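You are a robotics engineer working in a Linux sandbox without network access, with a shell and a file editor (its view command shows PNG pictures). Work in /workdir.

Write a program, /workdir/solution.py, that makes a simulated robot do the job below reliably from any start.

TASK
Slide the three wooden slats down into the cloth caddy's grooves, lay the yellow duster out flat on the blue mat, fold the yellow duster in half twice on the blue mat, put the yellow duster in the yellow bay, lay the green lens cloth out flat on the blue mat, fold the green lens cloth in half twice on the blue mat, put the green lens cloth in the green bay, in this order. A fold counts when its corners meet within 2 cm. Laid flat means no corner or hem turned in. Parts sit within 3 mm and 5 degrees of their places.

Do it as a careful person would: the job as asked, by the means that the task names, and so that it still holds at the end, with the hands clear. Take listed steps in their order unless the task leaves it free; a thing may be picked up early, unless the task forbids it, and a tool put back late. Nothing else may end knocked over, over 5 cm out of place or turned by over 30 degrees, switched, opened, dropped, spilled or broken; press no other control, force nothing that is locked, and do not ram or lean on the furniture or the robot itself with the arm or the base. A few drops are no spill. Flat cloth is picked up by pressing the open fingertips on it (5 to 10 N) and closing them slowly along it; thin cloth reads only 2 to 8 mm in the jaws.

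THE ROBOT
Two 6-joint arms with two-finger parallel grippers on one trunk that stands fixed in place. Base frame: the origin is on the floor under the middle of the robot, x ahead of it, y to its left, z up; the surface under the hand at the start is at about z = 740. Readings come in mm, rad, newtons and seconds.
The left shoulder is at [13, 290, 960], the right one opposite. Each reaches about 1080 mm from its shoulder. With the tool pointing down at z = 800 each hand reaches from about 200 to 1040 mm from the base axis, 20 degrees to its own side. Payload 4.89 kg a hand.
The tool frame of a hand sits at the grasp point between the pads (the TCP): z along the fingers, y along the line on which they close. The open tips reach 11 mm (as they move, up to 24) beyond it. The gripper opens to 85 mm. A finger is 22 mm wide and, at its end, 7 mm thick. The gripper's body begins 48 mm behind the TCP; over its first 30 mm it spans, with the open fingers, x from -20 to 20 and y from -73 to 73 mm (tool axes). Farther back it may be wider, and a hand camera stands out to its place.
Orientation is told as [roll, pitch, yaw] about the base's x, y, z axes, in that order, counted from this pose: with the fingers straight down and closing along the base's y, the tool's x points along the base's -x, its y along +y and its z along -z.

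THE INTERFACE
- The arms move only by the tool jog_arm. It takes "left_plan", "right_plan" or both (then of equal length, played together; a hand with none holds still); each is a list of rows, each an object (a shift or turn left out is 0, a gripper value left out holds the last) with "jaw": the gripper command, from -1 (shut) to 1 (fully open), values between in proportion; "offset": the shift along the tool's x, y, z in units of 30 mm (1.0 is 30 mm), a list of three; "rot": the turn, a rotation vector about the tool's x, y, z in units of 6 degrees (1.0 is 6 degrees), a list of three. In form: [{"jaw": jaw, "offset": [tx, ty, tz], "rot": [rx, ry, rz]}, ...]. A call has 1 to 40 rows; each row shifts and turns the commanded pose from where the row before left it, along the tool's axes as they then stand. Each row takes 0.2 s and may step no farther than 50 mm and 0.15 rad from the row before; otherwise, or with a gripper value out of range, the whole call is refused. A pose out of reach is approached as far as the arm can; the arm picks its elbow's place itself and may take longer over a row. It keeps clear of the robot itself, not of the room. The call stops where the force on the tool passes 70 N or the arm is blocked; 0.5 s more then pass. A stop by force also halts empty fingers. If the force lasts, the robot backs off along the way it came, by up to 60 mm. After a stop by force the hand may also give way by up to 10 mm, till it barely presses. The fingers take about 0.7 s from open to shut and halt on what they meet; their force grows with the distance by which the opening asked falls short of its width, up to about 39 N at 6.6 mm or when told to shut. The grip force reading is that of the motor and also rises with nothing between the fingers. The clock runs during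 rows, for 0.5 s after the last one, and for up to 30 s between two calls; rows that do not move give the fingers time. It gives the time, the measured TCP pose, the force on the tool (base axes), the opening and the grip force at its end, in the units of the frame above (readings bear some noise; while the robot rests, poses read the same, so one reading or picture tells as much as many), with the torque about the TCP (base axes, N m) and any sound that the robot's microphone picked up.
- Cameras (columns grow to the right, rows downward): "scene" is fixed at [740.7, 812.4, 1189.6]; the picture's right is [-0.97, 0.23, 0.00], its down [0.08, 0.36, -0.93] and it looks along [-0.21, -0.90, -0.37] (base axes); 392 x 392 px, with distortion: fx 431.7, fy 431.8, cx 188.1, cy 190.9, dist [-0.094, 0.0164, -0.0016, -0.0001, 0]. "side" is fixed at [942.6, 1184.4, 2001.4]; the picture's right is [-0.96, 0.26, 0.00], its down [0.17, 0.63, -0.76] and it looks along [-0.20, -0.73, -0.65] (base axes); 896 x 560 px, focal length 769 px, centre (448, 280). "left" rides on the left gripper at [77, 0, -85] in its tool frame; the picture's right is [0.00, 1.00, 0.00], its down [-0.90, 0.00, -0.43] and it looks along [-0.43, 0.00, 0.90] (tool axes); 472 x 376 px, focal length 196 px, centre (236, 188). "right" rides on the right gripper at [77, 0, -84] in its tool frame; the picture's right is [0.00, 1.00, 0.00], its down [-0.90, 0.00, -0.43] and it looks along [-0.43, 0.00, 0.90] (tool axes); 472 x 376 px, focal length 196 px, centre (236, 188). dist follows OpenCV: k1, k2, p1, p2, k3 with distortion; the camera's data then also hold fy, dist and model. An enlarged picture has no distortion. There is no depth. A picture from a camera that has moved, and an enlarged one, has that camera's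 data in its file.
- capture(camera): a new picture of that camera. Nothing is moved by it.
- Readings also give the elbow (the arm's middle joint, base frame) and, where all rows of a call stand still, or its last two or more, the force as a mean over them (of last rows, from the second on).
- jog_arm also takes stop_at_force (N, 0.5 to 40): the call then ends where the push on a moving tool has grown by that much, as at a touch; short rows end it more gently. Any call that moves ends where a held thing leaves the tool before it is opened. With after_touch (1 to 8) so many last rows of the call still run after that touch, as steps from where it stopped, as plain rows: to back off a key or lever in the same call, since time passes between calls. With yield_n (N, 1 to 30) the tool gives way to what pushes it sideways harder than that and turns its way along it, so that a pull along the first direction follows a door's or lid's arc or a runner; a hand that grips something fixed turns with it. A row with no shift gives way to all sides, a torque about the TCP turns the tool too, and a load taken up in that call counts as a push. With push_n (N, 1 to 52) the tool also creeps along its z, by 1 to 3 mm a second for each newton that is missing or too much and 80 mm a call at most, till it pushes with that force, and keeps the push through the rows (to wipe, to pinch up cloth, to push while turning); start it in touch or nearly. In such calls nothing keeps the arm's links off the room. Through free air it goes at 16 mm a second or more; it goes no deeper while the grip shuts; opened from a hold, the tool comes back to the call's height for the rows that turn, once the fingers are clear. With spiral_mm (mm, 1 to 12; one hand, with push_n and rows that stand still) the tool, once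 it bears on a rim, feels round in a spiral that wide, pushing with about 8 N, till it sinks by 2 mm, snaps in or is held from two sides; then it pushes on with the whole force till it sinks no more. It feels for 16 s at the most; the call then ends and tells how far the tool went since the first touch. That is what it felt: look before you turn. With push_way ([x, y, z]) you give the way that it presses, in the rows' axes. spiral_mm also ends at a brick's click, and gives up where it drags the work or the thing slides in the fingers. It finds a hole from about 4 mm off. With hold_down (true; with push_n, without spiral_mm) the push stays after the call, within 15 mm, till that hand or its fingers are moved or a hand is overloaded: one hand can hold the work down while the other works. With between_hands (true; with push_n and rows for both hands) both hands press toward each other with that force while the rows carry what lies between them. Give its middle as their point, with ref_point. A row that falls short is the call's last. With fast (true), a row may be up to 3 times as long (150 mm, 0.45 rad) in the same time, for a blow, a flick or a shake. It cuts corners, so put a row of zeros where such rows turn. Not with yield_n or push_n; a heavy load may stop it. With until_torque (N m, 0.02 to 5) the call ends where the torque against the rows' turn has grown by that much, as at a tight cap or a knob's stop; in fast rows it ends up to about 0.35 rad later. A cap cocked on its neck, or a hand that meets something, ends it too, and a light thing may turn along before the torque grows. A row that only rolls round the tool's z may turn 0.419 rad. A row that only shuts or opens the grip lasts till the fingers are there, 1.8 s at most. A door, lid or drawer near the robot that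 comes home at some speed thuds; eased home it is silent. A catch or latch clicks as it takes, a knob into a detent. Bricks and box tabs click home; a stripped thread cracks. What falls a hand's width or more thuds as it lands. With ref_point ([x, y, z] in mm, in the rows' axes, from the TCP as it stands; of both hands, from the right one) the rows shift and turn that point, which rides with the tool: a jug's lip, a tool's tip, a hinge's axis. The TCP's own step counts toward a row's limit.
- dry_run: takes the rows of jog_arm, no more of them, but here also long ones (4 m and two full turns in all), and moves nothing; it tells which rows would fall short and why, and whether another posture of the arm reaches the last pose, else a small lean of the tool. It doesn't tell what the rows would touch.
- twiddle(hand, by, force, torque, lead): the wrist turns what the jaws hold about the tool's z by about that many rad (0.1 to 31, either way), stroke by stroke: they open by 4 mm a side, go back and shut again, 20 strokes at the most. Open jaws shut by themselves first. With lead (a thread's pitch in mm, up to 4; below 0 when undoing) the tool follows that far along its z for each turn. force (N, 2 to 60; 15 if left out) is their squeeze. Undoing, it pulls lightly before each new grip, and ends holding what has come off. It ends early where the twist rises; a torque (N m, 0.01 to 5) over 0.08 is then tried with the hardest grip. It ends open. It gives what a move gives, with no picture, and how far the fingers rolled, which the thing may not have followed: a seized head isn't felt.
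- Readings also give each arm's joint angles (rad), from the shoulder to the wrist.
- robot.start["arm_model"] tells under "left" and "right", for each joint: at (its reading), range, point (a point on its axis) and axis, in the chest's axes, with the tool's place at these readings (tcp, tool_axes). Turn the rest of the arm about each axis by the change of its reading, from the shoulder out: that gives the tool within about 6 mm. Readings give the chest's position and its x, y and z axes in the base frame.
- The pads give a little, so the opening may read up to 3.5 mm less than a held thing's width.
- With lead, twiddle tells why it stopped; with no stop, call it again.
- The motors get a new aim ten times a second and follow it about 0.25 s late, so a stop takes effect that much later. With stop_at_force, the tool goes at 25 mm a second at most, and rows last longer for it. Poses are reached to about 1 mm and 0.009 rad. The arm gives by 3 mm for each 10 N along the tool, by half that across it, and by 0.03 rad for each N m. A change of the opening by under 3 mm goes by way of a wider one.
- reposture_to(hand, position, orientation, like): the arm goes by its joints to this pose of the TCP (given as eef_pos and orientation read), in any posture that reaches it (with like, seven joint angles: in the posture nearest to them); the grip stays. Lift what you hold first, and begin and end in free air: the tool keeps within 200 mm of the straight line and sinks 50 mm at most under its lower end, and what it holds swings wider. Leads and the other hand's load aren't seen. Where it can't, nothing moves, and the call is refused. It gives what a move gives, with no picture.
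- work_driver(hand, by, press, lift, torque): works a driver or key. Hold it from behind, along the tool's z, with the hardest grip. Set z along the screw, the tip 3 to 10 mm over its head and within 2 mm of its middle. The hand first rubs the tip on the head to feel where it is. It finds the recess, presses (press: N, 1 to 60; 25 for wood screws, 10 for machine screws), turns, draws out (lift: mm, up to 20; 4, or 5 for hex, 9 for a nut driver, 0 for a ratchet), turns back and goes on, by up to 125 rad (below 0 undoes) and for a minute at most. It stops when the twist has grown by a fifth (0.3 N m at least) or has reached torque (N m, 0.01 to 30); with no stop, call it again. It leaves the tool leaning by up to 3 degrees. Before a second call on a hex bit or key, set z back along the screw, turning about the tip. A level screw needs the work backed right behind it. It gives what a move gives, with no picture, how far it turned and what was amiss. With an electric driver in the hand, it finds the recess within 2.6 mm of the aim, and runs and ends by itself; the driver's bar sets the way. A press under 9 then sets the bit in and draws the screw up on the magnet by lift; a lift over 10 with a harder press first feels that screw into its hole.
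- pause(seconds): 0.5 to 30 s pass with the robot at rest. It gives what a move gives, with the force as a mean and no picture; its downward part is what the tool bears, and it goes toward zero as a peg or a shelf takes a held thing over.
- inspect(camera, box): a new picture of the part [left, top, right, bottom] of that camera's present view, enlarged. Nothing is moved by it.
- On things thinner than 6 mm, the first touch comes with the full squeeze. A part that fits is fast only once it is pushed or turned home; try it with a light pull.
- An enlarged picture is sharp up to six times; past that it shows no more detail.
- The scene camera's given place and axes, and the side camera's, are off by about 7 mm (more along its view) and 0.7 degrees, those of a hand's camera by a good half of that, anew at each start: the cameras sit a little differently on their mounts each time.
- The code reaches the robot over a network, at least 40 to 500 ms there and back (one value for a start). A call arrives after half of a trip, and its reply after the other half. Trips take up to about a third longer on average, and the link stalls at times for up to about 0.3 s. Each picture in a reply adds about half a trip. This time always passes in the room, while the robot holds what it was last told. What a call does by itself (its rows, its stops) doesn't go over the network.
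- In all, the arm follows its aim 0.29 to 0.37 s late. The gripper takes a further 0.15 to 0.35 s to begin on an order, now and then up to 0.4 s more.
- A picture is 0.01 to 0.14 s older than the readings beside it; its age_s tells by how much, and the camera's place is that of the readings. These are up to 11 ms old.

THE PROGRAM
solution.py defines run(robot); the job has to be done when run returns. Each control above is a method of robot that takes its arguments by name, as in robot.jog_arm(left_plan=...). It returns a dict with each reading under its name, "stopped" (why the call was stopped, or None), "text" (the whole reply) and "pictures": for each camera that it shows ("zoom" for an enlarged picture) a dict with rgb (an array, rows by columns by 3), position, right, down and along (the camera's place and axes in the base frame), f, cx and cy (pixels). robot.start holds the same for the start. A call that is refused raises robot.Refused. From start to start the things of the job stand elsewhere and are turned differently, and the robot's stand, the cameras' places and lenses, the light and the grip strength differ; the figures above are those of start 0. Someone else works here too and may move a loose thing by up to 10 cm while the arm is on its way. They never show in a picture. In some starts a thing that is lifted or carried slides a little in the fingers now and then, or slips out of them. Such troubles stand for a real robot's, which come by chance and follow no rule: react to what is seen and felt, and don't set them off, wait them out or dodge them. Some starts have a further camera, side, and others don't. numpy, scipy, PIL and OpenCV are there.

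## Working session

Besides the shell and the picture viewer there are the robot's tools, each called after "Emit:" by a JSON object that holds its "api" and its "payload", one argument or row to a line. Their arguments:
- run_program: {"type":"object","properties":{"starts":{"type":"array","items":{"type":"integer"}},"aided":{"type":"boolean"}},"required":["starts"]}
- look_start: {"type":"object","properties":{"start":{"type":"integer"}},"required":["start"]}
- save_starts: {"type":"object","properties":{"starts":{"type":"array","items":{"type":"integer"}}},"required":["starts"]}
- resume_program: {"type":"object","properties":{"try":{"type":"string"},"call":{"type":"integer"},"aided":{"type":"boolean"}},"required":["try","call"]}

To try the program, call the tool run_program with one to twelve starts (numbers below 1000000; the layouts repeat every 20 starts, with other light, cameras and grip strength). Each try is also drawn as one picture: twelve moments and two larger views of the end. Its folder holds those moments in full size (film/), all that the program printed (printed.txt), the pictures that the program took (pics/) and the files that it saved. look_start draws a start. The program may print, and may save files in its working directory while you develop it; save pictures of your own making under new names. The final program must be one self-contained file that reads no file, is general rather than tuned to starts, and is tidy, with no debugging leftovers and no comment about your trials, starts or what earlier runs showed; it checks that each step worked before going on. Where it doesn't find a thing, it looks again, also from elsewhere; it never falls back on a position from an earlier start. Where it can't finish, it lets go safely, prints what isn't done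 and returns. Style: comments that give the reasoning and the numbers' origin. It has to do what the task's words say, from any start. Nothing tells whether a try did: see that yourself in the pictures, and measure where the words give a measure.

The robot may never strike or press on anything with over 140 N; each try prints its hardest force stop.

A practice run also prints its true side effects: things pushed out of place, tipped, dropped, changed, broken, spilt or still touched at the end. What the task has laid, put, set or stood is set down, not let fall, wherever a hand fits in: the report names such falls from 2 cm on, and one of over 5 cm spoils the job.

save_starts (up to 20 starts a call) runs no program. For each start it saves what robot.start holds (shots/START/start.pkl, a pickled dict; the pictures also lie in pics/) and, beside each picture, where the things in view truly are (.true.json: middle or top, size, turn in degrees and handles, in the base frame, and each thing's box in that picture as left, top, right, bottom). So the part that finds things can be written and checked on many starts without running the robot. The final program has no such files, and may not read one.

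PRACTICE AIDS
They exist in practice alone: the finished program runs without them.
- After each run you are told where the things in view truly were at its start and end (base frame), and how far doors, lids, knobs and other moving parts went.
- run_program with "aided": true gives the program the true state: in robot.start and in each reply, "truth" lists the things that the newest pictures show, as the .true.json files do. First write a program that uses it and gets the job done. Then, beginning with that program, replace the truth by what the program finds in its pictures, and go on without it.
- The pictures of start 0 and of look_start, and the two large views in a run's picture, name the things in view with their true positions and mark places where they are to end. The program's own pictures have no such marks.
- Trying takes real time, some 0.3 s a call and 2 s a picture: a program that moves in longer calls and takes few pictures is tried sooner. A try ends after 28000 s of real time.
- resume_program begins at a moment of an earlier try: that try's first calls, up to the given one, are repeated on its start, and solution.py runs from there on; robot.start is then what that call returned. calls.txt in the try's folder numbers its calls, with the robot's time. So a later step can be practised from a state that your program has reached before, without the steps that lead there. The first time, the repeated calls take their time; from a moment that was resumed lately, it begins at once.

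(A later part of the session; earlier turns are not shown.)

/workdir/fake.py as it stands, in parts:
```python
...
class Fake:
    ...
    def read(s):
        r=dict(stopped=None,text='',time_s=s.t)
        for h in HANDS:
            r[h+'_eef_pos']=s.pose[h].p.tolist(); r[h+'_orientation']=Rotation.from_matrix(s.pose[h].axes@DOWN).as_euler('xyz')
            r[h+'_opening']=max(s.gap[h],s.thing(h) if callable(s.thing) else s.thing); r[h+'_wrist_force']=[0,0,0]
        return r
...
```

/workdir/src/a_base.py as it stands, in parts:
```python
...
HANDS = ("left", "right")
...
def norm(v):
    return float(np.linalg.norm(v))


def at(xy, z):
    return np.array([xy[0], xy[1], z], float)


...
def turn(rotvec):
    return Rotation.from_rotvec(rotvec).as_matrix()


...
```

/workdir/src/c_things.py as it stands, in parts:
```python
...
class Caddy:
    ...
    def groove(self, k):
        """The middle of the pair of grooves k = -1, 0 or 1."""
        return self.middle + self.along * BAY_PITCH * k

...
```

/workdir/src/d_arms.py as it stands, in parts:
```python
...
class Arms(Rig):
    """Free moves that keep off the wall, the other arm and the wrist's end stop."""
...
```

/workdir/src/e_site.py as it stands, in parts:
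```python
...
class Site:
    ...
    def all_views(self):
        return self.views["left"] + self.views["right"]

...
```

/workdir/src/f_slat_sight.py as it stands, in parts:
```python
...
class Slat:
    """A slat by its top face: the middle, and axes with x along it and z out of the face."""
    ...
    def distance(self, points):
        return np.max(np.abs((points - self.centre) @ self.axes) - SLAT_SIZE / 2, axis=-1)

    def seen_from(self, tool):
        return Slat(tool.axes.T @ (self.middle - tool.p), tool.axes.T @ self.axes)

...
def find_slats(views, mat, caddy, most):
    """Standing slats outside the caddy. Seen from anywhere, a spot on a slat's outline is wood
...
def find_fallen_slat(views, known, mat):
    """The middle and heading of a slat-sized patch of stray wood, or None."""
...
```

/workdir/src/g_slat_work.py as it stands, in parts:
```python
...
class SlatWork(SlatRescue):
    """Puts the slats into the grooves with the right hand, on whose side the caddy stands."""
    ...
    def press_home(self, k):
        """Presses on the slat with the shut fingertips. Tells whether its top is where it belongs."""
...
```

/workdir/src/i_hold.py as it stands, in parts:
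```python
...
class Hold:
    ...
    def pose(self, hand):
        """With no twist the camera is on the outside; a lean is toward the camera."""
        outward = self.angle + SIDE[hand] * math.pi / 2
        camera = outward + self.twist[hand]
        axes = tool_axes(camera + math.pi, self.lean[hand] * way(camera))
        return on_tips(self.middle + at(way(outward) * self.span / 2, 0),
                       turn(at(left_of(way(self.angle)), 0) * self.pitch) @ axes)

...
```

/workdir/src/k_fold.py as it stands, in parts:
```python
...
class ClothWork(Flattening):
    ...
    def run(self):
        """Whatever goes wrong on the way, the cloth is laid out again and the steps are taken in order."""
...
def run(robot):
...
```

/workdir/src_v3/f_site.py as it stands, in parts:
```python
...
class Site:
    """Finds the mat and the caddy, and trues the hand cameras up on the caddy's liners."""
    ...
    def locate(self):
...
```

```bash
cd /workdir; cat src/j_cloth.py
```

```text
# ---------------------------------------------------------------- laying a cloth out

CLOTH_SIDE = 273.0                  # both cloths, as measured on them
SIDE_INSET = HALF_FINGER + 2        # a finger's middle from a hem that it runs along
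SHARP = 6.5                         # blur leaves a flat corner up to 5 mm short of where its hems meet
MOST_LOOKS = 50                     # a cloth is given up after so many looks, each followed by a move


def slope(hold, end, ahead, drop, pitch=0.0):
    """Holds that lay down `drop` mm of hanging cloth behind the hands, which come to rest at `end`.
    The hem is already moving when it meets the mat, so that it trails; the way is longer than the
    cloth, so that the mat draws it out."""
    def above(back, height):
        return hold.but(middle=at(end - back * ahead, TABLE_Z + height))
    last = above(0, 6).but(pitch=pitch * float(np.sign(ahead @ way(hold.angle))))
    return [above(drop + 60, drop + 30), above(drop + 45, drop + 5), above(drop - 10, drop - 32), last]


def corner_nips(tip, along, inward):
    """At a corner, for holding the hem that leaves it `along`: closing along that hem, or square to it."""
    deep = PINCH_GAP + HEM_STRIP
    return [Nip(tip + deep * along + SIDE_INSET * inward, along, inward), Nip(tip + SIDE_INSET * along + deep * inward, inward)]


def hem_nip(outline, index):
    middle, along, _ = outline.line(index, 1, -12, 12)
    return Nip(middle + (PINCH_GAP + HEM_STRIP) * left_of(along), left_of(along))


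class Flattening(ClothHands):
    def __init__(self, site, colour):
        super().__init__(site)
        self.colour = colour
        self.looks = 0
        self.misses = []            # where pinches have failed since the cloth was last moved
        self.near = self.spot = self.free = None
        self.ahead = np.array([-1.0, 0.0])      # the way in which the cloth was last laid down

    def search(self):
        """Finds the cloth roughly, anywhere on the mat, and the place to work on it: one with room
        for it turned any way, as near as may be to where both hands reach best."""
        grid, site = WHOLE_TABLE, self.site
        points = grid.points(TABLE_Z)
        for height in (1120.0, 1200.0):
            mask = (grid.classes(site.survey(height), TABLE_Z + 8) == self.colour) & (site.mat.room(points) > -40)
            parts = grid.blobs(opened(mask & (site.caddy.distance(points) > 0), 5), 3000)
            self.free = site.free_map(self.colour)
            score = np.minimum(self.free, 215) - 0.25 * np.linalg.norm(points[..., :2] - (570, 60), axis=-1)
            self.spot = grid.xy(np.unravel_index(np.argmax(score), grid.shape))
            note("spot", self.spot, grid.value(self.free, self.spot))  #dev
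            if parts:
                self.near = grid.box(parts[0])[0]
                return
        raise Trouble("it isn't in sight on the mat")

    def look(self):
        self.looks += 1
        if self.looks > MOST_LOOKS:
            raise Trouble("it doesn't get any better")
        for height in (420, 420, 500, 420, 500):
            if self.near is None:
                self.search()
            view = self.arms.look_at(at(self.near, TABLE_Z), height)
            outline = find_outline(view, self.colour, self.near, self.site.mat, self.site.caddy)
            self.near = None if outline is None else outline.middle
            if outline is not None and outline.whole:
                keep(outline, colour=self.colour)  #dev
                return outline, Quad(outline)
        raise Trouble("it isn't wholly in sight")

    def reach(self, outline, nips, hold, path=()):
        """Brings the hands over the nips. Tells whether the cloth is still where it was seen:
        if it has been moved, the mat shows through inside its outline."""
        keep(outline, [p for n in nips.values() for p in n.fingertips()])  #dev
        self.hover(nips, hold, path)
        points = outline.grid.points(CLOTH_Z)[::3, ::3]
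        inside = outline.depth[::3, ::3] > 7
        bare = np.zeros(inside.shape, bool)
        for hand in nips:
            view = self.arms.look(hand, fingers=True)
            rgb, seen = view.sample(view.project(points))
            bare |= inside & seen & (colour_classes(rgb) == MAT) & (rgb.max(axis=-1) > 55)
        note("bare", opened(bare, 2).sum() * 9) if opened(bare, 2).any() else None  #dev
        return opened(bare, 2).sum() * (3 * outline.grid.cell) ** 2 < 400

    def take(self, outline, nips, hold, path):
        """Pinches the cloth up. After a miss it is left smooth."""
        if not self.reach(outline, nips, hold, path):
            return False
        if self.pinch():
            self.misses = []
            return True
        self.misses += [nip.xy for h, nip in nips.items() if self.arms.opening(h) <= WELL_HELD]
        self.smooth_out()
        return False

    def risk(self, outline, nip):
        """A fingertip that lands on a fold creases it for good, or keeps the other tip off the cloth."""
        inner, outer = nip.fingertips()
        off_cloth = outline.grid.value(outline.depth, inner) < 6
        rough = max(outline.unevenness(inner, 13), outline.unevenness((inner + outer) / 2, 13))
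        return 16 * min(rough, 8) + 200 * off_cloth + 70 * sum(norm(nip.xy - miss) < 15 for miss in self.misses)

    def choices(self, outline, most_hands):
        """Where to take the cloth next, the most promising first, with the length that will hang.
        Under a held stretch of hem the cloth hangs flat, so a corner and the farthest bit of hem
        that can be followed from it bring out the whole edge below that corner. The scores only
        rank: a whole hem, a part of one, a single corner, any point of the rim."""
        found, side = [], CLOTH_SIDE

        def offer(score, nips, drop):
            if len(nips) <= most_hands and (len(nips) == 1 or norm(nips[0].xy - nips[1].xy) > 55):
                found.append((score - sum(self.risk(outline, nip) for nip in nips), nips, drop))

        def nips_at(corner, sense):
            return enumerate(corner_nips(corner.tip, corner.edges[sense], corner.edges[-sense]))

        for corner, sense in itertools.product(outline.corners, (1, -1)):
            run = outline.smooth_run(corner, sense, side + 20)
            for style, first in nips_at(corner, sense):
                for second in outline.corners:
                    # Two corners less than a side apart along the rim may be the ends of one hem.
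                    length = STEP * ((second.index - corner.index) % len(outline.rim))
                    if sense == 1 and 0.55 * side < length < side + 15:
                        score = 400 if length > 0.85 * side and run > length - 20 else 310
                        for other_style, nip in nips_at(second, -1):
                            offer(score - 70 * (corner.doubt + second.doubt) - 25 * (style + other_style), [first, nip], side - 25)
                for length in np.arange(min(run, side) - 16, 75, -15):
                    nip = hem_nip(outline, corner.index + sense * int(length / STEP))
                    offer(40 + min(length, 140) + 0.1 * length - 70 * corner.doubt, [first, nip], math.hypot(side, side - length) - 30)
                offer(-10 - 70 * corner.doubt, [first], 1.41 * side - 35)
        # Hung up by any other point, the cloth ends in a corner.
        for index in range(0, len(outline.rim), 12):
            nip = hem_nip(outline, index)
            offer(-150 + 0.3 * norm(nip.xy - outline.middle), [nip], 1.2 * side)
        found.sort(key=lambda choice: -choice[0])
        return [(nips, drop) for _, nips, drop in found]

    def has_room(self, hold, half_width):
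        """The hem below this hold finds free mat."""
        ends = hold.middle[:2] + np.outer((-1, 0, 1), left_of(way(hold.angle)) * half_width)
        free = WHOLE_TABLE.value(self.free, ends)
        return self.site.caddy.distance(ends).min() > 10 and free.min() > -50 and free[1] > -30

    def lay_path(self, nips, hold, drop, face_down):
        """Up till the cloth hangs free, round to the work place and down. Returns the holds and the way."""
        two = len(nips) == 2
        # Each hand turns so that its bit of edge runs toward the other hand.
        square = hold.but(twist={h: t - wrap(heading(nips[h].inward) - hold.angle, math.pi) for h, t in hold.twist.items()},
                          lean=hold.lean if two else dict.fromkeys(nips, 0.0))
        forward = np.sign(sum(nip.inward for nip in nips.values()) @ way(hold.angle)) * (1 if face_down else -1)
        angles = (0.0, 0.35, -0.35, 0.7, -0.7) if two else hold.angle + np.radians([0, 45, -45, 90, -90, 135, -135, 180])
        for lean, angle in itertools.product((0.0, 0.15, 0.3), angles):
            ahead = forward * way(angle)
            down = slope(square.but(angle=angle, pitch=-lean * math.cos(angle)), self.spot + ahead * (drop / 2 - 10), ahead, drop)
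            up = hold.but(middle=at(hold.middle[:2] + 0.3 * (down[0].middle - hold.middle)[:2] * two, down[0].middle[2]))
            if self.has_room(down[1], CLOTH_SIDE / 2 if two else 60) and self.possible(between([hold, up] + down, 2)):
                return [up] + down, ahead
        return None

    def hang_and_lay(self, outline, choices, face_down=False):
        """Lays the cloth down anew by the first of these grips that the arms allow, or else by the
        best that they allow at all. Tells whether it was laid as asked."""
        plans = ((nips, hold, self.lay_path(nips, hold, drop, face_down)) for wanted, drop in choices[:40]
                 for nips, hold in itertools.islice(self.holds_for(wanted), 5))
        plan = next((plan for plan in plans if plan[2] is not None), None)
        if plan is None:
            note("NO PLAN")  #dev
            if any(len(nips) == 2 for nips, _ in choices[:40]):
                self.hang_and_lay(outline, self.choices(outline, 1))
                return False
            raise Trouble("it lies out of reach")
        nips, hold, (path, ahead) = plan
        note("lay", face_down, hold.angle, hold.twist, hold.lean, path[2].angle, path[2].pitch)  #dev
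        if not self.take(outline, nips, hold, path):
            return False
        self.go(path[:2], speed=200)
        if len(nips) == 2 and self.holding() and not face_down:
            self.stretch(CLOTH_SIDE + 10)
            path = [step.but(span=self.hold.span) for step in path]
        self.go(path[2:], speed=130)
        self.near, self.ahead, held = self.spot, ahead, self.holding()
        note("LOST") if not held else None  #dev
        if face_down or not held:
            self.let_go()
        else:
            self.smooth_out(spread=10 * (len(nips) == 2))
        return held

    def turn_over(self, outline, quad, worst_leads):
        """Cloth keeps a crease, and a hem that is creased downward goes under again whenever it is laid
        the same way up. Laid face down it opens. As a rule the worst hem trails, to be taken next."""
        faults = quad.hem_gaps + quad.corner_gaps + np.roll(quad.corner_gaps, -1)
        faults += [3 * max(outline.unevenness(quad.hem_middle(k) + 25 * quad.inward[k], 25), 1) for k in range(4)]
        choices = [([Nip(tip + 35 * along + 60 * quad.inward[k], quad.inward[k]) for tip, along in quad.ends(k)], CLOTH_SIDE - 60)
                   for k in (np.argsort(-faults) + (0 if worst_leads else 2)) % 4]
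        return self.hang_and_lay(outline, choices, face_down=True)

    def lay_by_last_hem(self, outline, quad):
        """Takes the hem that trailed. A corner that stands up is met from inside, which tips it outward."""
        k = quad.hem_toward(-self.ahead)
        gaps = quad.corner_gaps[[k, (k + 1) % 4]]
        if abs(quad.sides[k] - CLOTH_SIDE) > 15 or gaps.max() > 45:
            return self.hang_and_lay(outline, self.choices(outline, 2))
        ends = [corner_nips(tip, along, quad.inward[k]) for tip, along in quad.ends(k)]
        for nips, gap, (_, along) in zip(ends, gaps, quad.ends(k)):
            for nip in nips:
                nip.swoop = unit(along + quad.inward[k]) * HOVER * (gap > SHARP)
        return self.hang_and_lay(outline, [(list(pair), CLOTH_SIDE - 25) for pair in zip(*ends)])

    def draw_taut(self, outline, quad, k):
        """A fingertip on each corner of hem k draws a wrinkle or a dent out of it. False if out of reach."""
        nips = [Nip(tip + 22 * along + 14 * quad.inward[k], quad.inward[k], gap=0.0) for tip, along in quad.ends(k)]
        nips, hold = next(self.holds_for(nips), (None, None))
        note("draw taut", k)  #dev
        if hold is not None and self.reach(outline, nips, hold):
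            self.press(SMOOTH_N)
            self.draw_apart(max(CLOTH_SIDE - quad.sides[k], 0) + 12)
            self.withdraw()
        return hold is not None

    def brush_corner(self, outline, quad, k):
        """One hand holds the cloth down while a fingertip of the other strokes out over corner k. A flap
        that lies on top ends twice as far in as its fold. False if out of reach."""
        arms, inward = self.arms, unit(quad.middle - quad.corners[k])
        stroke = 2 * quad.corner_gaps[k] + 30
        brush, weight = (Nip(quad.corners[k] + depth * inward, left_of(inward), gap=0.0) for depth in (stroke, stroke + 130))
        nips, hold = next(self.holds_for([brush, weight]), (None, None))
        hand = next((h for h in nips or () if nips[h] is brush), None)
        end = hand and hold.pose(hand).moved(at(-(stroke + 5) * inward, 0))
        note("brush", k, hand)  #dev
        if end is None or not arms.can(hand, end) or self.site.caddy.distance(end.p) < 25:
            return False
        if self.reach(outline, nips, hold):
            self.press(2)
            arms.play({other(hand): [arms.aim[other(hand)]] * 3}, push_n=FIRM_N, hold_down=True)
            arms.move({hand: end.at_height(arms.aim[hand].p[2])}, speed=40, push_n=1.5)
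            self.withdraw()
        return True

    def lay_flat(self):
        """Works on the cloth till it shows four full sides and four sharp corners. Returns that look."""
        last, pulls, brushed, stalls, best, corner_turns = None, 0, [], 0, 0.0, 0
        for look in itertools.count():
            outline, quad = self.look()
            share = outline.area / CLOTH_SIDE ** 2
            slack = np.maximum(CLOTH_SIDE - 3 - quad.sides, quad.hem_gaps)
            note("outline", last, round(share, 3), quad.sides, quad.corner_gaps, quad.hem_gaps, round(quad.excess), round(quad.skew))  #dev
            spread = share > 0.72 and quad.skew < 14 and quad.excess < 15
            square = spread and share > 0.9 and quad.sides.min() > CLOTH_SIDE - 24
            # A tip that merely curls up is a few mm shorter still; it passes if nothing gets it down.
            blunt = [k for k in np.argsort(-quad.corner_gaps) if quad.corner_gaps[k] > SHARP + (1.5 if look < 12 else 4)]
            if square and not blunt and slack.max() < 7 and self.site.mat.room(quad.corners).min() > 0:
                note("FLAT")  #dev
                return outline, quad
            stalls, best = (0, share) if share > best + 0.03 else (stalls + 1, best)
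            if square and not blunt and slack.max() >= 7 and pulls < 2 and self.draw_taut(outline, quad, int(np.argmax(slack))):
                pulls += 1
                continue
            if (square and 0 < len(blunt) < 3 and quad.corner_gaps.max() < 30
                    and all(norm(quad.corners[blunt[0]] - done) > 50 for done in brushed)
                    and self.brush_corner(outline, quad, blunt[0])):
                brushed.append(quad.corners[blunt[0]])
                continue
            pulls, brushed = 0, []
            if last == "face down":
                last = "face up" if self.lay_by_last_hem(outline, quad) else None
            elif spread and (share > 0.85 or stalls):
                # A crumpled corner stays so as long as it is the one that gets pinched.
                only_corners = square and quad.hem_gaps.max() < 12
                corner_turns += only_corners
                last = "face down" if self.turn_over(outline, quad, only_corners and corner_turns % 2 == 0) else None
            else:
                # A fold that both hands keep taking along comes undone when it hangs from one point.
                most_hands = 1 if stalls > 1 else 2
                last = "face up" if self.hang_and_lay(outline, self.choices(outline, most_hands)) else None
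                if most_hands == 1:
                    stalls, best = 0, 0.0
```

```bash
cd /workdir; cat src/k_fold.py; cat fake.py
```

```text
# ---------------------------------------------------------------- folding and putting away

FOLD_GAP = 38.0                     # a ridge that is high enough for two layers
CREASE_PITCH = 0.5                  # tips the held crease forward, so that it lies down when let go
# Fingertips on two loose layers tend to take the upper one alone. So the first fold leaves the lower
# hem sticking out by less than half of the 20 mm allowed, for a finger's corner to stand on.
LEDGE = 9.0
MEET = 18.0                         # of the 20 mm within which corners must meet; the rest is the look's error


def is_folded(quad, folds):
    """Whether an outline is that of a cloth folded so often, with its corners together. Corners that
    miss each other across a fold add half of that to the width; along a fold they add all of it."""
    short, long = sorted((quad.sides[0::2], quad.sides[1::2]), key=np.mean)
    across = np.abs(2 * short - CLOTH_SIDE).max()
    along = max(long.max() - CLOTH_SIDE, 0.0) if folds == 1 else np.abs(2 * long - CLOTH_SIDE).max()
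    note("folded", folds, quad.sides, quad.corner_gaps, quad.hem_gaps, round(quad.excess), round(quad.skew), "miss", round(math.hypot(across, along)))  #dev
    return (math.hypot(across, along) < MEET and long.min() > CLOTH_SIDE / folds - 16
            and quad.corner_gaps.max() < 11 and quad.hem_gaps.max() < 11 and quad.excess < 7)


class ClothWork(Flattening):
    """The whole job for one cloth."""

    fold_misses = 0

    def crease_nips(self, outline, quad, k, open_end):
        """The two ends of the line that halves hems k and k + 2. `open_end` is the inset and lean at
        the end where two hems lie loose on each other, if there is one."""
        closing, nips = quad.along[k], []
        for hem in (k, k + 2):
            middle, inward = quad.hem_middle(hem), quad.inward[hem]
            near = outline.rim[np.argsort(np.linalg.norm(outline.rim - middle, axis=1))[:25]]
            inset, lean = open_end if open_end and inward @ self.ahead > 0 else (SIDE_INSET, None)
            nips.append(Nip(middle + (np.median((near - middle) @ inward) + inset) * inward + FOLD_GAP / 2 * closing,
                            closing, inward, FOLD_GAP, FIRM_N if open_end else PINCH_N, lean))
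        return nips

    def fold_plans(self, outline, quad, open_end):
        """The first fold is laid down turned by some 40 degrees, so that the second one too runs
        from one hand to the other."""
        if open_end:
            hems, angles = [int(np.argmax(quad.sides[:2]))], (0.0, -0.4, 0.4, -0.8, 0.8)
        else:
            hems, angles = sorted((0, 1), key=lambda k: -abs(quad.along[k, 0])), (-0.7, -0.45, 0.7, 0.0)
        for k in hems:
            half = (quad.sides[k] + quad.sides[k + 2]) / 4
            drop = half - FOLD_GAP / 2
            for nips, hold in itertools.islice(self.holds_for(self.crease_nips(outline, quad, k, open_end)), 5):
                for angle, forward in itertools.product(angles, (-1, 1)):
                    ahead = forward * way(angle)
                    down = slope(hold.but(angle=angle), self.spot + ahead * (half / 2 - 8), ahead, drop, CREASE_PITCH)
                    path = [hold.at_height(drop + 30)] + down
                    if self.has_room(down[1], hold.span / 2 + SIDE_INSET) and self.possible(between([hold] + path, 2)):
                        yield nips, hold, path, ahead, forward * way(hold.angle)

    def lower_layer_came(self, hand, inset):
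        """Lifts a little and looks under the ridge: the mat must show where the hems were."""
        nip = self.nips[hand]
        edge = nip.xy - inset * nip.inward
        self.go([self.hold.at_height(50)], speed=80)
        points = np.array([[at(edge + depth * nip.inward + aside * nip.closing, CLOTH_Z) for aside in np.linspace(-8, 8, 9)]
                           for depth in np.linspace(3, 9, 5)])
        view = self.arms.look(hand, fingers=True)
        share = np.mean(view.classes_at(points) == self.colour)
        keepview(view, points.reshape(-1, 3), "%.2f o%.1f" % (share, self.arms.opening(hand)))  #dev
        note("lying", round(share, 2))  #dev
        return abs(wrap(self.hold.twist[hand])) > math.pi / 2 or share < 0.6

    def fold(self, outline, quad, open_end=None):
        """Pinches the cloth along the line of the fold and lifts it: the halves hang down face to face with
        their corners together, and are laid down as one. No hem is gripped, so none gets turned in.
        Tells whether it was laid down; the half that leads ends underneath."""
        plan = next(self.fold_plans(outline, quad, open_end), None)
        if plan is None:
            note("NO FOLD PLAN")  #dev
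            return False
        nips, hold, path, ahead, lower = plan
        if not open_end:
            hold = hold.but(middle=hold.middle - at(lower * LEDGE / 2, 0))
        note("fold", open_end, hold.angle, hold.twist, hold.lean, path[-1].angle, ahead)  #dev
        if not self.take(outline, nips, hold, path):
            return False
        if open_end and not self.lower_layer_came(max(nips, key=lambda h: nips[h].inward @ self.ahead), open_end[0]):
            self.smooth_out()
            return False
        self.go(path[:2], speed=110)
        self.go(path[2:], speed=100)
        note("LOST") if not self.holding() else None  #dev
        self.near, self.ahead = self.spot, ahead
        self.arms.jaws(dict.fromkeys(nips, 14.0))
        self.go([self.hold.at_height(20), self.hold.at_height(60).but(pitch=0.0)], speed=70)
        return True

    def open_out(self, outline, quad):
        """Undoes a poor fold: a light pinch well inside the loose corners takes the top layer alone."""
        k = quad.hem_toward(-self.ahead)
        nips = [Nip(tip + 25 * along + 58 * quad.inward[k], quad.inward[k], force=5.0) for tip, along in quad.ends(k)]
        note("OPEN OUT")  #dev
        self.hang_and_lay(outline, [(nips, CLOTH_SIDE - 40), (nips[:1], 1.3 * CLOTH_SIDE)])

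    def fold_twice(self, outline, quad):
        """Folds the flat cloth. Returns the look at the packet, or None if it must be laid out again."""
        if not self.fold(outline, quad):
            self.fold_misses += 1
            if self.fold_misses % 3 == 0:
                self.turn_over(*self.look(), False)
            return None
        outline, quad = self.look()
        # Leaning, a fingertip stands on the ledge with its corner; flat, it must be well inside.
        for open_end in ((HALF_FINGER + 3, 0.3), (22.0, None), (HALF_FINGER + 2, 0.3)):
            if not is_folded(quad, 1):
                break
            laid = self.fold(outline, quad, open_end)
            outline, quad = self.look()
            if laid:
                if is_folded(quad, 2):
                    return outline, quad
                break
        self.open_out(outline, quad)
        return None

    def stow_plans(self, quad, inset):
        """By the middle of the last crease, which holds all layers together: the outer finger comes along
        the mat and shoves the edge up against the inner one. Then over the bay toward one of the
        caddy's long walls, which are lower than the slats."""
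        caddy = self.site.caddy
        bay = caddy.bay(self.colour)
        k = quad.hem_toward(self.ahead)
        nip = Nip(quad.hem_middle(k) + inset * quad.inward[k], quad.inward[k], gap=inset + 8, force=FIRM_N)
        length = (quad.sides[k - 1] + quad.sides[k - 3]) / 2
        drop = length - inset + 8
        # Forth and height: the hem touches down half a length before the bay's middle, and trails.
        stages = ((-45, drop + 75), (-50, drop + 20), (-length / 2, drop + 8), (35 - length / 2, drop - 20), (length / 2 - inset, 10))
        for nips, hold in sorted(self.holds_for([nip]), key=lambda pair: (max(map(abs, pair[1].lean.values())) > 0.2, "left" in pair[0])):
            for lean, ahead, turns in itertools.product((0.0, 0.1, -0.1), (caddy.across, -caddy.across), (0, 1, -1)):
                angle = hold.angle + wrap(heading(-ahead) - hold.angle) + 2 * math.pi * turns
                turned = hold.but(angle=angle, lean=dict.fromkeys(nips, lean))
                path = [hold.at_height(drop + 80)] + [turned.but(middle=at(bay + ahead * forth, FLOOR_Z + height)) for forth, height in stages]
                path[-1] = path[-1].but(pitch=-0.18)
                if self.possible(between([hold] + path, 3), gap=18):
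                    # The pitch makes up for the packet's thickness under the inner finger.
                    yield nips, hold.but(pitch=-0.12), path, ahead, drop

    def bay_points(self, half, cell):
        caddy = self.site.caddy
        steps = np.arange(-half, half + 1, cell)
        xy = caddy.bay(self.colour) + steps[:, None, None] * caddy.along + steps[None, :, None] * caddy.across
        return np.dstack([xy, np.full(xy.shape[:2], FLOOR_Z)])

    def carry_to_bay(self, outline, quad):
        """Tells whether the packet was let go in its bay."""
        caddy, inset = self.site.caddy, STOW_INSET[0]
        self.site.see_caddy((caddy.bay(self.colour) - caddy.middle) @ caddy.along, 300, (self.colour,))
        plan = next(self.stow_plans(quad, inset), None)
        if plan is None:
            raise Trouble("no hand reaches both it and its bay")
        nips, hold, path, ahead, drop = plan
        hand, = nips
        note("stow", inset, hold.angle, hold.twist, hold.lean, path[-1].angle, path[-1].lean)  #dev
        if not self.take(outline, nips, hold, path):
            return False
        shot(self.arms, hand, "grip", (150, 150, 322, 290))  #dev
        self.go(path[:2], speed=130)
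        spy(self.arms, "scene", path[1].middle - UP * 70, 130, "carry")  #dev
        # Liner and cloth have one colour; any other below the hand means that the caddy was moved.
        label = self.arms.look(hand).classes_at(self.bay_points(60, 10))
        over_bay = np.mean(np.isin(label, (self.colour, UNSEEN, OTHER))) > 0.8
        note("over bay", np.bincount(label.ravel(), minlength=7), self.arms.opening(hand))  #dev
        if over_bay:
            self.go(path[2:], speed=80)
        else:
            ahead = self.ahead
            self.go(path[:1] + slope(hold, hold.middle[:2], ahead, drop), speed=100)
        held = self.holding()
        self.arms.jaws({hand: 18.0})
        # Going on a little, the inner finger lays the edge flat that was shoved up.
        self.go([self.hold.but(middle=self.hold.middle + at(ahead * forth, up))
                 for forth, up in ((6, 4), (inset - 12, 18), (inset - 12, 70))], speed=60)
        self.near = self.near if held else None
        return over_bay and held

    def lies_in_bay(self):
        """Nothing of it may show over the walls or the slats, and it must be about as even as a packet is."""
        caddy = self.site.caddy
        bay = caddy.bay(self.colour)
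        view = self.arms.look_at(at(bay, FLOOR_Z), 330, ("right",))
        grid = Grid.around(bay, 130, 1.0)
        points = grid.points(RIM_Z)
        off_middle = np.abs((points[..., :2] - bay) @ np.array([caddy.along, caddy.across]).T).max(axis=-1)
        beyond = opened((view.classes_at(points) == self.colour) & (off_middle > BAY / 2 + 3), 3).sum()
        rumpled = np.mean(shading(view, grid, FLOOR_Z + 8, off_middle < 62)[off_middle < 58] > 2.0)
        keepview(view, np.zeros((0, 3)), "%d %.3f" % (beyond, rumpled), "bay")  #dev
        note("IN BAY", beyond, round(rumpled, 3), true_cloth(self.colour))  #dev
        return beyond < 150 and rumpled < 0.15

    def fetch_from_bay(self):
        """Takes a cloth that came undone in its bay back to the work place."""
        caddy = self.site.caddy
        for aside in (0, 25, -25):
            nip = Nip(caddy.bay(self.colour) + aside * caddy.along + 22 * caddy.across, caddy.across, gap=44.0, force=FIRM_N)
            plans = ((nips, hold, self.lay_path(nips, hold, CLOTH_SIDE, False)) for nips, hold in self.holds_for([nip]))
            nips, hold, plan = next((plan for plan in plans if plan[2] is not None), (None,) * 3)
            note("FETCH", plan is not None)  #dev
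            if plan is not None:
                self.hover(nips, hold.at_height(CADDY_FLOOR + 12), plan[0])
                got = self.pinch()
                if got:
                    self.go(plan[0], speed=130)
                self.let_go()
                if got:
                    self.near = self.spot
                    return
        self.near = None

    def stow(self, outline, quad):
        """Tells whether the packet lies in its bay, folded as it was."""
        for _ in range(3):
            if self.carry_to_bay(outline, quad):
                if self.lies_in_bay():
                    return True
                break
            if self.near is None:
                break
            outline, quad = self.look()
            if not is_folded(quad, 2):
                self.open_out(outline, quad)
                return False
        else:
            return False
        self.fetch_from_bay()
        return False

    def run(self):
        """Whatever goes wrong on the way, the cloth is laid out again and the steps are taken in order."""
        for tries_left in (2, 1, 0):
            try:
                while True:
                    packet = self.fold_twice(*self.lay_flat())
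                    if packet and self.stow(*packet):
                        return
            except Trouble as trouble:  #dev
                note("TROUBLE", trouble)  #dev
                if not tries_left:  #dev
                    raise  #dev
                self.arms.clear_hands()  #dev
                self.near = None  #dev
            except Trouble:
                if not tries_left:
                    raise
                self.arms.clear_hands()
                self.near = None


def run(robot):
    arms = Arms(robot)
    site = Site(arms)
    steps = [("the slats", SlatWork(site)), ("the yellow duster", ClothWork(site, YELLOW)),
             ("the green lens cloth", ClothWork(site, GREEN))]
    try:
        site.locate()
        while steps:
            steps[0][1].run()
            print("Done:", steps.pop(0)[0])
    except Trouble as trouble:
        print(f"Not done: {', '.join(name for name, _ in steps)} ({trouble})")
    try:
        arms.clear_hands()
    except Trouble as trouble:
        print(f"The hands aren't back in their places ({trouble})")
import pickle,sys,numpy as np,os,json,glob,math,time
os.makedirs('/tmp/fk',exist_ok=True); os.chdir('/tmp/fk'); sys.path.insert(0,'/workdir')
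import solution as S
from solution import *
def truth(n):
    T={}
    for f in glob.glob('/workdir/shots/%d/pics/*.true.json'%n):
        for t in json.load(open(f))['things']: T[t['name']+(str(t['centre']) if 'slat' in t['name'] else '')]=t
    return T
class Fake:
    class Refused(Exception): pass
    def __init__(s,n):
        s.start=pickle.load(open('/workdir/shots/%d/start.pkl'%n,'rb')); T=truth(n)
        s.pose={h:Pose(s.start[h+'_eef_pos'],DOWN) for h in HANDS}; s.gap=dict.fromkeys(HANDS,85.); s.t=0; s.thing=2.0
        s.mat=Mat(np.array(T['blue mat']['top'][:2]),1300,540,math.radians(T['blue mat']['yaw']))
        y,g=np.array(T['yellow bay']['top'][:2]),np.array(T['green bay']['top'][:2]); s.caddy=Caddy((y+g)/2,heading(g-y))
        s.slats=[Slat.standing(t['centre'][:2],math.radians(t['yaw'])) for k,t in T.items() if 'slat' in k]
        s.polys=[]; s.worst=99; s.spare=99
    def read(s):
        r=dict(stopped=None,text='',time_s=s.t)
        for h in HANDS:
            r[h+'_eef_pos']=s.pose[h].p.tolist(); r[h+'_orientation']=Rotation.from_matrix(s.pose[h].axes@DOWN).as_euler('xyz')
            r[h+'_opening']=max(s.gap[h],s.thing(h) if callable(s.thing) else s.thing); r[h+'_wrist_force']=[0,0,0]
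        return r
    def jog_arm(s,left_plan=None,right_plan=None,**k):
        n=len(left_plan or right_plan); assert 1<=n<=40
        for i in range(n):
            for h,pl in(('left',left_plan),('right',right_plan)):
                if pl:
                    assert len(pl)==n
                    row=pl[i]; o=np.array(row.get('offset',[0,0,0]))*30; r=np.array(row.get('rot',[0,0,0]))*math.radians(6)
                    assert norm(o)<=50 and norm(r)<=0.15,(o,r)
                    p=s.pose[h]; s.pose[h]=Pose(p.p+p.axes@o,p.axes@turn(r))
                    if 'jaw' in row: s.gap[h]=(row['jaw']+1)/2*85
            P={h:Posture(h,s.pose[h]) for h in HANDS}; g=P['left'].gap_to(P['right']); sp=min(p.spare for p in P.values())
            if g<min(s.worst,0) or sp<min(s.spare,-8): print('   tight t=%.0f'%s.t,round(g),round(sp),s.pose['left'].p,s.pose['right'].p)
            s.worst=min(s.worst,g); s.spare=min(s.spare,sp)
        s.t+=n*.2+.7; return s.read()
    def pic(s,h,box=None):
        p=s.pose[h]; f,cx,cy,W,H=196.,236.,188.,472,376
        if box: k=2; f*=k; cx=(cx-box[0])*k; cy=(cy-box[1])*k; W,H=(box[2]-box[0])*k,(box[3]-box[1])*k
        c=dict(position=p.p+p.axes@[77,0,-85],right=p.axes@[0,1,0],down=p.axes@unit([-.9,0,-.43]),along=p.axes@unit([-.43,0,.9]),f=f,cx=cx,cy=cy,rgb=np.zeros((H,W,3),np.uint8))
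        v=View(c,np.zeros(6),False); px=np.stack(np.indices((H,W))[::-1],-1)
        im=c['rgb']; im[:]=(170,130,90); P=v.on_level(px,740); im[s.mat.room(P)>0]=(85,115,140)
        P=v.on_level(px,741.5)[...,:2]
        for poly,col in s.polys:
            ins=np.ones((H,W),bool)
            for a,b in zip(poly,np.roll(poly,-1,0)): ins&=(P-a)@left_of(b-a)>0
            im[ins]=col
        P=v.on_level(px,744); im[s.caddy.distance(P)<0]=(200,195,178)
        for col,rgb in((YELLOW,(220,175,40)),(GREEN,(70,130,75))):
            im[np.abs((P[...,:2]-s.caddy.bay(col))@np.array([s.caddy.along,s.caddy.across]).T).max(-1)<80]=rgb
        rays=v.rays(px)
        for sl in s.slats:
            o=(v.place-sl.centre)@sl.axes; d=rays@sl.axes+1e-9; t1,t2=(-SLAT_SIZE/2-o)/d,(SLAT_SIZE/2-o)/d
            a,b=np.minimum(t1,t2).max(-1),np.maximum(t1,t2).min(-1); im[(a<b)&(a>0)]=(180,125,82)
        c['rgb']=cv2.GaussianBlur(im,(0,0),.6); return c
    def capture(s,camera): return dict(s.read(),pictures={camera:s.pic(camera)})
    def inspect(s,camera,box): return dict(s.read(),pictures={'zoom':s.pic(camera if camera in HANDS else 'left',box if camera in HANDS else (0,0,20,20))})
def rect(mid,ang,a,b):
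    u,v=way(ang),left_of(way(ang)); return np.array([mid-u*a/2-v*b/2,mid+u*a/2-v*b/2,mid+u*a/2+v*b/2,mid-u*a/2+v*b/2])
def setup(n):
    r=Fake(n); arms=Arms(r); site=Site(arms); site.mat=arms.mat=r.mat; site.caddy=r.caddy; return r,arms,site
def cloth_test(n,colour,extra=False):
    r,arms,site=setup(n); r.slats=[seated_slat(r.caddy,k) for k in(1,0,-1)]
    rgb=(200,155,45) if colour==YELLOW else (60,115,65)
    w=ClothWork(site,colour); m=r.mat.middle
    r.polys=[(rect(m+(-110,160),.5,150,170),rgb)] if colour==YELLOW else [(rect(m+(-80,-530),.2,230,110),rgb)]
    state=[0]
    def after(name,f):
        g=getattr(w,name)
        def h(*a,**k):
            out=g(*a,**k); f(*a,**k); return out
        setattr(w,name,h)
    def laid(*a,**k):
        state[0]+=1; p=rect(w.spot,heading(w.ahead),*{1:(235,273),2:(240,273)}.get(state[0],(273,273)))
        if state[0]==3:
            k=n%4; p=np.r_[p[:k],[p[k]+20*unit(p[k-1]-p[k]),p[k]+20*unit(p[(k+1)%4]-p[k])],p[k+1:]]
        r.polys=[(p,rgb)]
    after('hang_and_lay',laid); after('pinch',lambda: r.polys.__setitem__(slice(None),[(rect(m,0,1,1),rgb)]))
    after('brush_corner',lambda *a:r.polys.__setitem__(0,(rect(w.spot,heading(w.ahead),273,259),rgb)))
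    after('draw_taut',lambda *a:r.polys.__setitem__(0,(rect(w.spot,heading(w.ahead),273,273),rgb)))
    after('fold',lambda o,q,e=None:r.polys.__setitem__(0,(rect(w.spot,heading(w.ahead),*((137,141) if e else (141,273))),rgb)))
    after('carry_to_bay',lambda *a:r.polys.clear())
    w.run()
    if extra: w.fetch_from_bay(); r.polys=[(rect(w.spot,heading(w.ahead),137,141),rgb)]; w.open_out(*w.look())
    arms.clear_hands()
    print(n,colour,'ok t=%.0f looks %d'%(r.t,w.looks),round(r.worst),round(r.spare))
if __name__=='__main__':
    for n in map(int,sys.argv[1:]):
        for c in(YELLOW,GREEN):
            t=time.time(); note('=====',n,c); cloth_test(n,c,c==YELLOW)
```

```bash
cd /workdir; cat > t13.py <<'EOF'
from fake import *
def slat_test(n):
    r=Fake(n); arms=Arms(r); site=Site(arms); r.thing=0
    site.locate()
    print(n,'caddy err',site.caddy.middle-r.caddy.middle, 't',r.t)
    w=SlatWork(site)
    held=[None]
    oj=r.jog_arm
    def jog(**k):
        out=oj(**k)
        for h in HANDS:
            p=r.pose[h]
            if held[0] is None or held[0][0]!=h:
                if r.gap[h]<5:
                    for i,s in enumerate(r.slats):
                        if s.distance((p.p+p.axes[:,2]*15)[None])[0]<2 and p.axes[2,2]<-.5 and abs(p.p[2]-s.middle[2])<60:
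                            loc=s.seen_from(p); held[0]=(h,i,loc, 11 if abs(loc.axes[1,1])>.7 else 45)
            elif r.gap[h]>held[0][3]+3: held[0]=None
        if held[0]:
            h,i,loc,wd=held[0]; p=r.pose[h]; r.slats[i]=Slat(p.p+p.axes@loc.middle,p.axes@loc.axes)
        r.thing=lambda h: held[0][3] if held[0] and held[0][0]==h else 0
        return r.read()
    r.jog_arm=jog
    if len(sys.argv)>2:
        s=r.slats[0]; ax=turn([0,0,0.4])@turn([math.pi/2,0,0]); c=at(r.mat.middle+(-60,-30),746); r.slats[0]=Slat(c+ax[:,2]*23,ax)
    w.press_home=lambda k:(SlatWork.press_home(w,k),True)[1]
    w.run()
    print([s.middle-at(r.caddy.groove(k),0) for s in r.slats for k in(1,0,-1) if norm(s.middle[:2]-r.caddy.groove(k))<20], 't',r.t,r.worst,r.spare)
slat_test(int(sys.argv[1]))
EOF
time python3 t13.py 0; grep '^#' /tmp/fk/log.txt | cut -c1-200; time python3 t13.py 19 f;  grep '^#' /tmp/fk/log.txt | cut -c1-200
```

```text
0 caddy err [0. 0.] t 28.5
[array([  0.2,   0.6, 785. ]), array([  0.4,   0.5, 785. ]), array([ -0.5,   0.6, 785. ])] t 98.1 61.55354819303476 2.171298380899316
#t=28 calibrated right [ 635. -200.] -0.0 [ 0.  -2.6  0.3] [-0.4 -0.  -0. ] 0.21
#t=28 calibrated left [ 635. -200.] -0.0 [-0.1 -2.   0. ] [-0.3  0.  -0. ] 0.27
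#t=36 picked 0.0 [0. 0. 0.] [1.  0.1 0. ]
#t=41 caddy [ 635.4 -198.9] -0.07 0.16
#t=41 held (array([-0. ,  0.1,  0. ]), array([-0. , -0. ,  0.1]))
#t=47 seat 1 -5.0
#t=60 picked 0.0 [0. 0. 0.] [0.9 0.  0. ]
#t=66 caddy [ 635.2 -198.9] 0.08 0.33
#t=66 held (array([ 0. , -0.1, -0. ]), array([ 0., -0.,  0.]))
#t=72 seat 0 -5.0
#t=82 picked 0.0 [0. 0. 0.] [ 0.9 -0.   0. ]
#t=86 caddy [ 634.5 -198.6] 0.1 0.48
#t=86 held (array([0., 0., 0.]), array([-0., -0., -0.]))
#t=93 seat -1 -5.0
#t=98 caddy [ 634.9 -200.6] -0.0 0.37
#t=98 empty []
19 caddy err [-0.1 -0.1] t 29.1
#t=29 calibrated right [ 434.9 -250.1] 0.01 [0.  0.9 1. ] [ 0.3 -0.  -0. ] 0.33
#t=29 calibrated left [ 434.9 -250.1] 0.01 [0.4 1.3 1.1] [ 0.2 -0.  -0.1] 0.27
#t=36 picked 0.0 [-0.  0.  0.] None
#t=40 caddy [ 435.3 -250.5] 0.02 0.1
#t=40 held (array([-1.4,  0.1,  0. ]), array([ 0., -0.,  0.]))
#t=47 seat 1 -5.0
#t=62 fallen [356.6  -4.8 763.2] [-27.8  -0.   27. ] 0.06 []
#t=66 caddy [ 435.  -249.5] -0.03 0.54
#t=66 empty [0, -1]
#t=75 caddy [ 434.9 -249.7] 0.08 0.6
#t=75 empty [0, -1]
#t=84 caddy [ 434.9 -249.9] 0.08 0.52
#t=84 empty [0, -1]
#t=94 caddy [ 434.9 -249.8] 0.21 0.63
#t=98 caddy [ 434.9 -249.3] 0.01 0.48
#t=98 empty [0, -1]
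#t=107 caddy [ 434.9 -249.5] 0.08 0.52
#t=107 empty [0, -1]
#t=116 caddy [ 434.9 -249.4] 0.21 0.62
#t=120 caddy [ 434.9 -249.3] 0.01 0.48
#t=120 empty [0, -1]
#t=129 caddy [ 434.9 -249.5] 0.08 0.52
#t=129 empty [0, -1]
#t=139 caddy [ 434.9 -249.4] 0.21 0.62
#t=142 caddy [ 434.9 -249.3] 0.01 0.48
#t=142 empty [0, -1]
#t=152 caddy [ 434.9 -249.5] 0.08 0.52
#t=152 empty [0, -1]
#t=161 caddy [ 434.9 -249.4] 0.21 0.62
#t=165 caddy [ 434.9 -249.3] 0.01 0.48
#t=165 empty [0, -1]
#t=174 caddy [ 434.9 -249.5] 0.08 0.52
#t=174 empty [0, -1]
#t=183 caddy [ 434.9 -249.4] 0.21 0.62
#t=187 caddy [ 434.9 -249.3] 0.01 0.48
#t=187 empty [0, -1]
real	0m18.505s
user	0m16.987s
sys	0m1.078s
Traceback (most recent call last):
  File "/workdir/t13.py", line 29, in <module>
    slat_test(int(sys.argv[1]))
    ~~~~~~~~~^^^^^^^^^^^^^^^^^^
  File "/workdir/t13.py", line 27, in slat_test
    w.run()
    ~~~~~^^
  File "/workdir/solution.py", line 1155, in run
    raise Trouble(f"{len(empty)} of the grooves stayed empty")
solution.Trouble: 2 of the grooves stayed empty

real	1m6.560s
user	1m2.508s
sys	0m3.325s
```

```bash
cd /workdir; cat > t14.py <<'EOF'
from fake import *
r=Fake(19); arms=Arms(r); site=Site(arms); r.thing=0
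print([(s.middle,round(math.degrees(s.angle))) for s in r.slats], r.mat.middle)
s=r.slats[0]; ax=turn([0,0,0.4])@turn([math.pi/2,0,0]); c=at(r.mat.middle+(-60,-30),746); r.slats[0]=Slat(c+ax[:,2]*23,ax)
site.locate()
views=site.all_views()
sl=find_slats(views,site.mat,site.caddy,3)
print([(s.middle,round(math.degrees(s.angle)),s.covered) for s in sl])
print(find_fallen_slat(views,sl,site.mat))
cv2.imwrite('/workdir/v/m.png',np.vstack([np.hstack([v.rgb for v in views[:2]]),np.hstack([v.rgb for v in views[2:]])])[...,::-1])
EOF
python3 t14.py
```

```text
[(array([303.,  49., 786.]), 48), (array([403., -38., 786.]), -82), (array([496., -25., 786.]), -73)] [470.  50.]
[(array([495.5, -26.5, 786. ]), 108, 0.0)]
None[ WARN:0@9.208] global loadsave.cpp:1063 imwrite_ Unsupported depth image for selected encoder is fallbacked to CV_8U.
```

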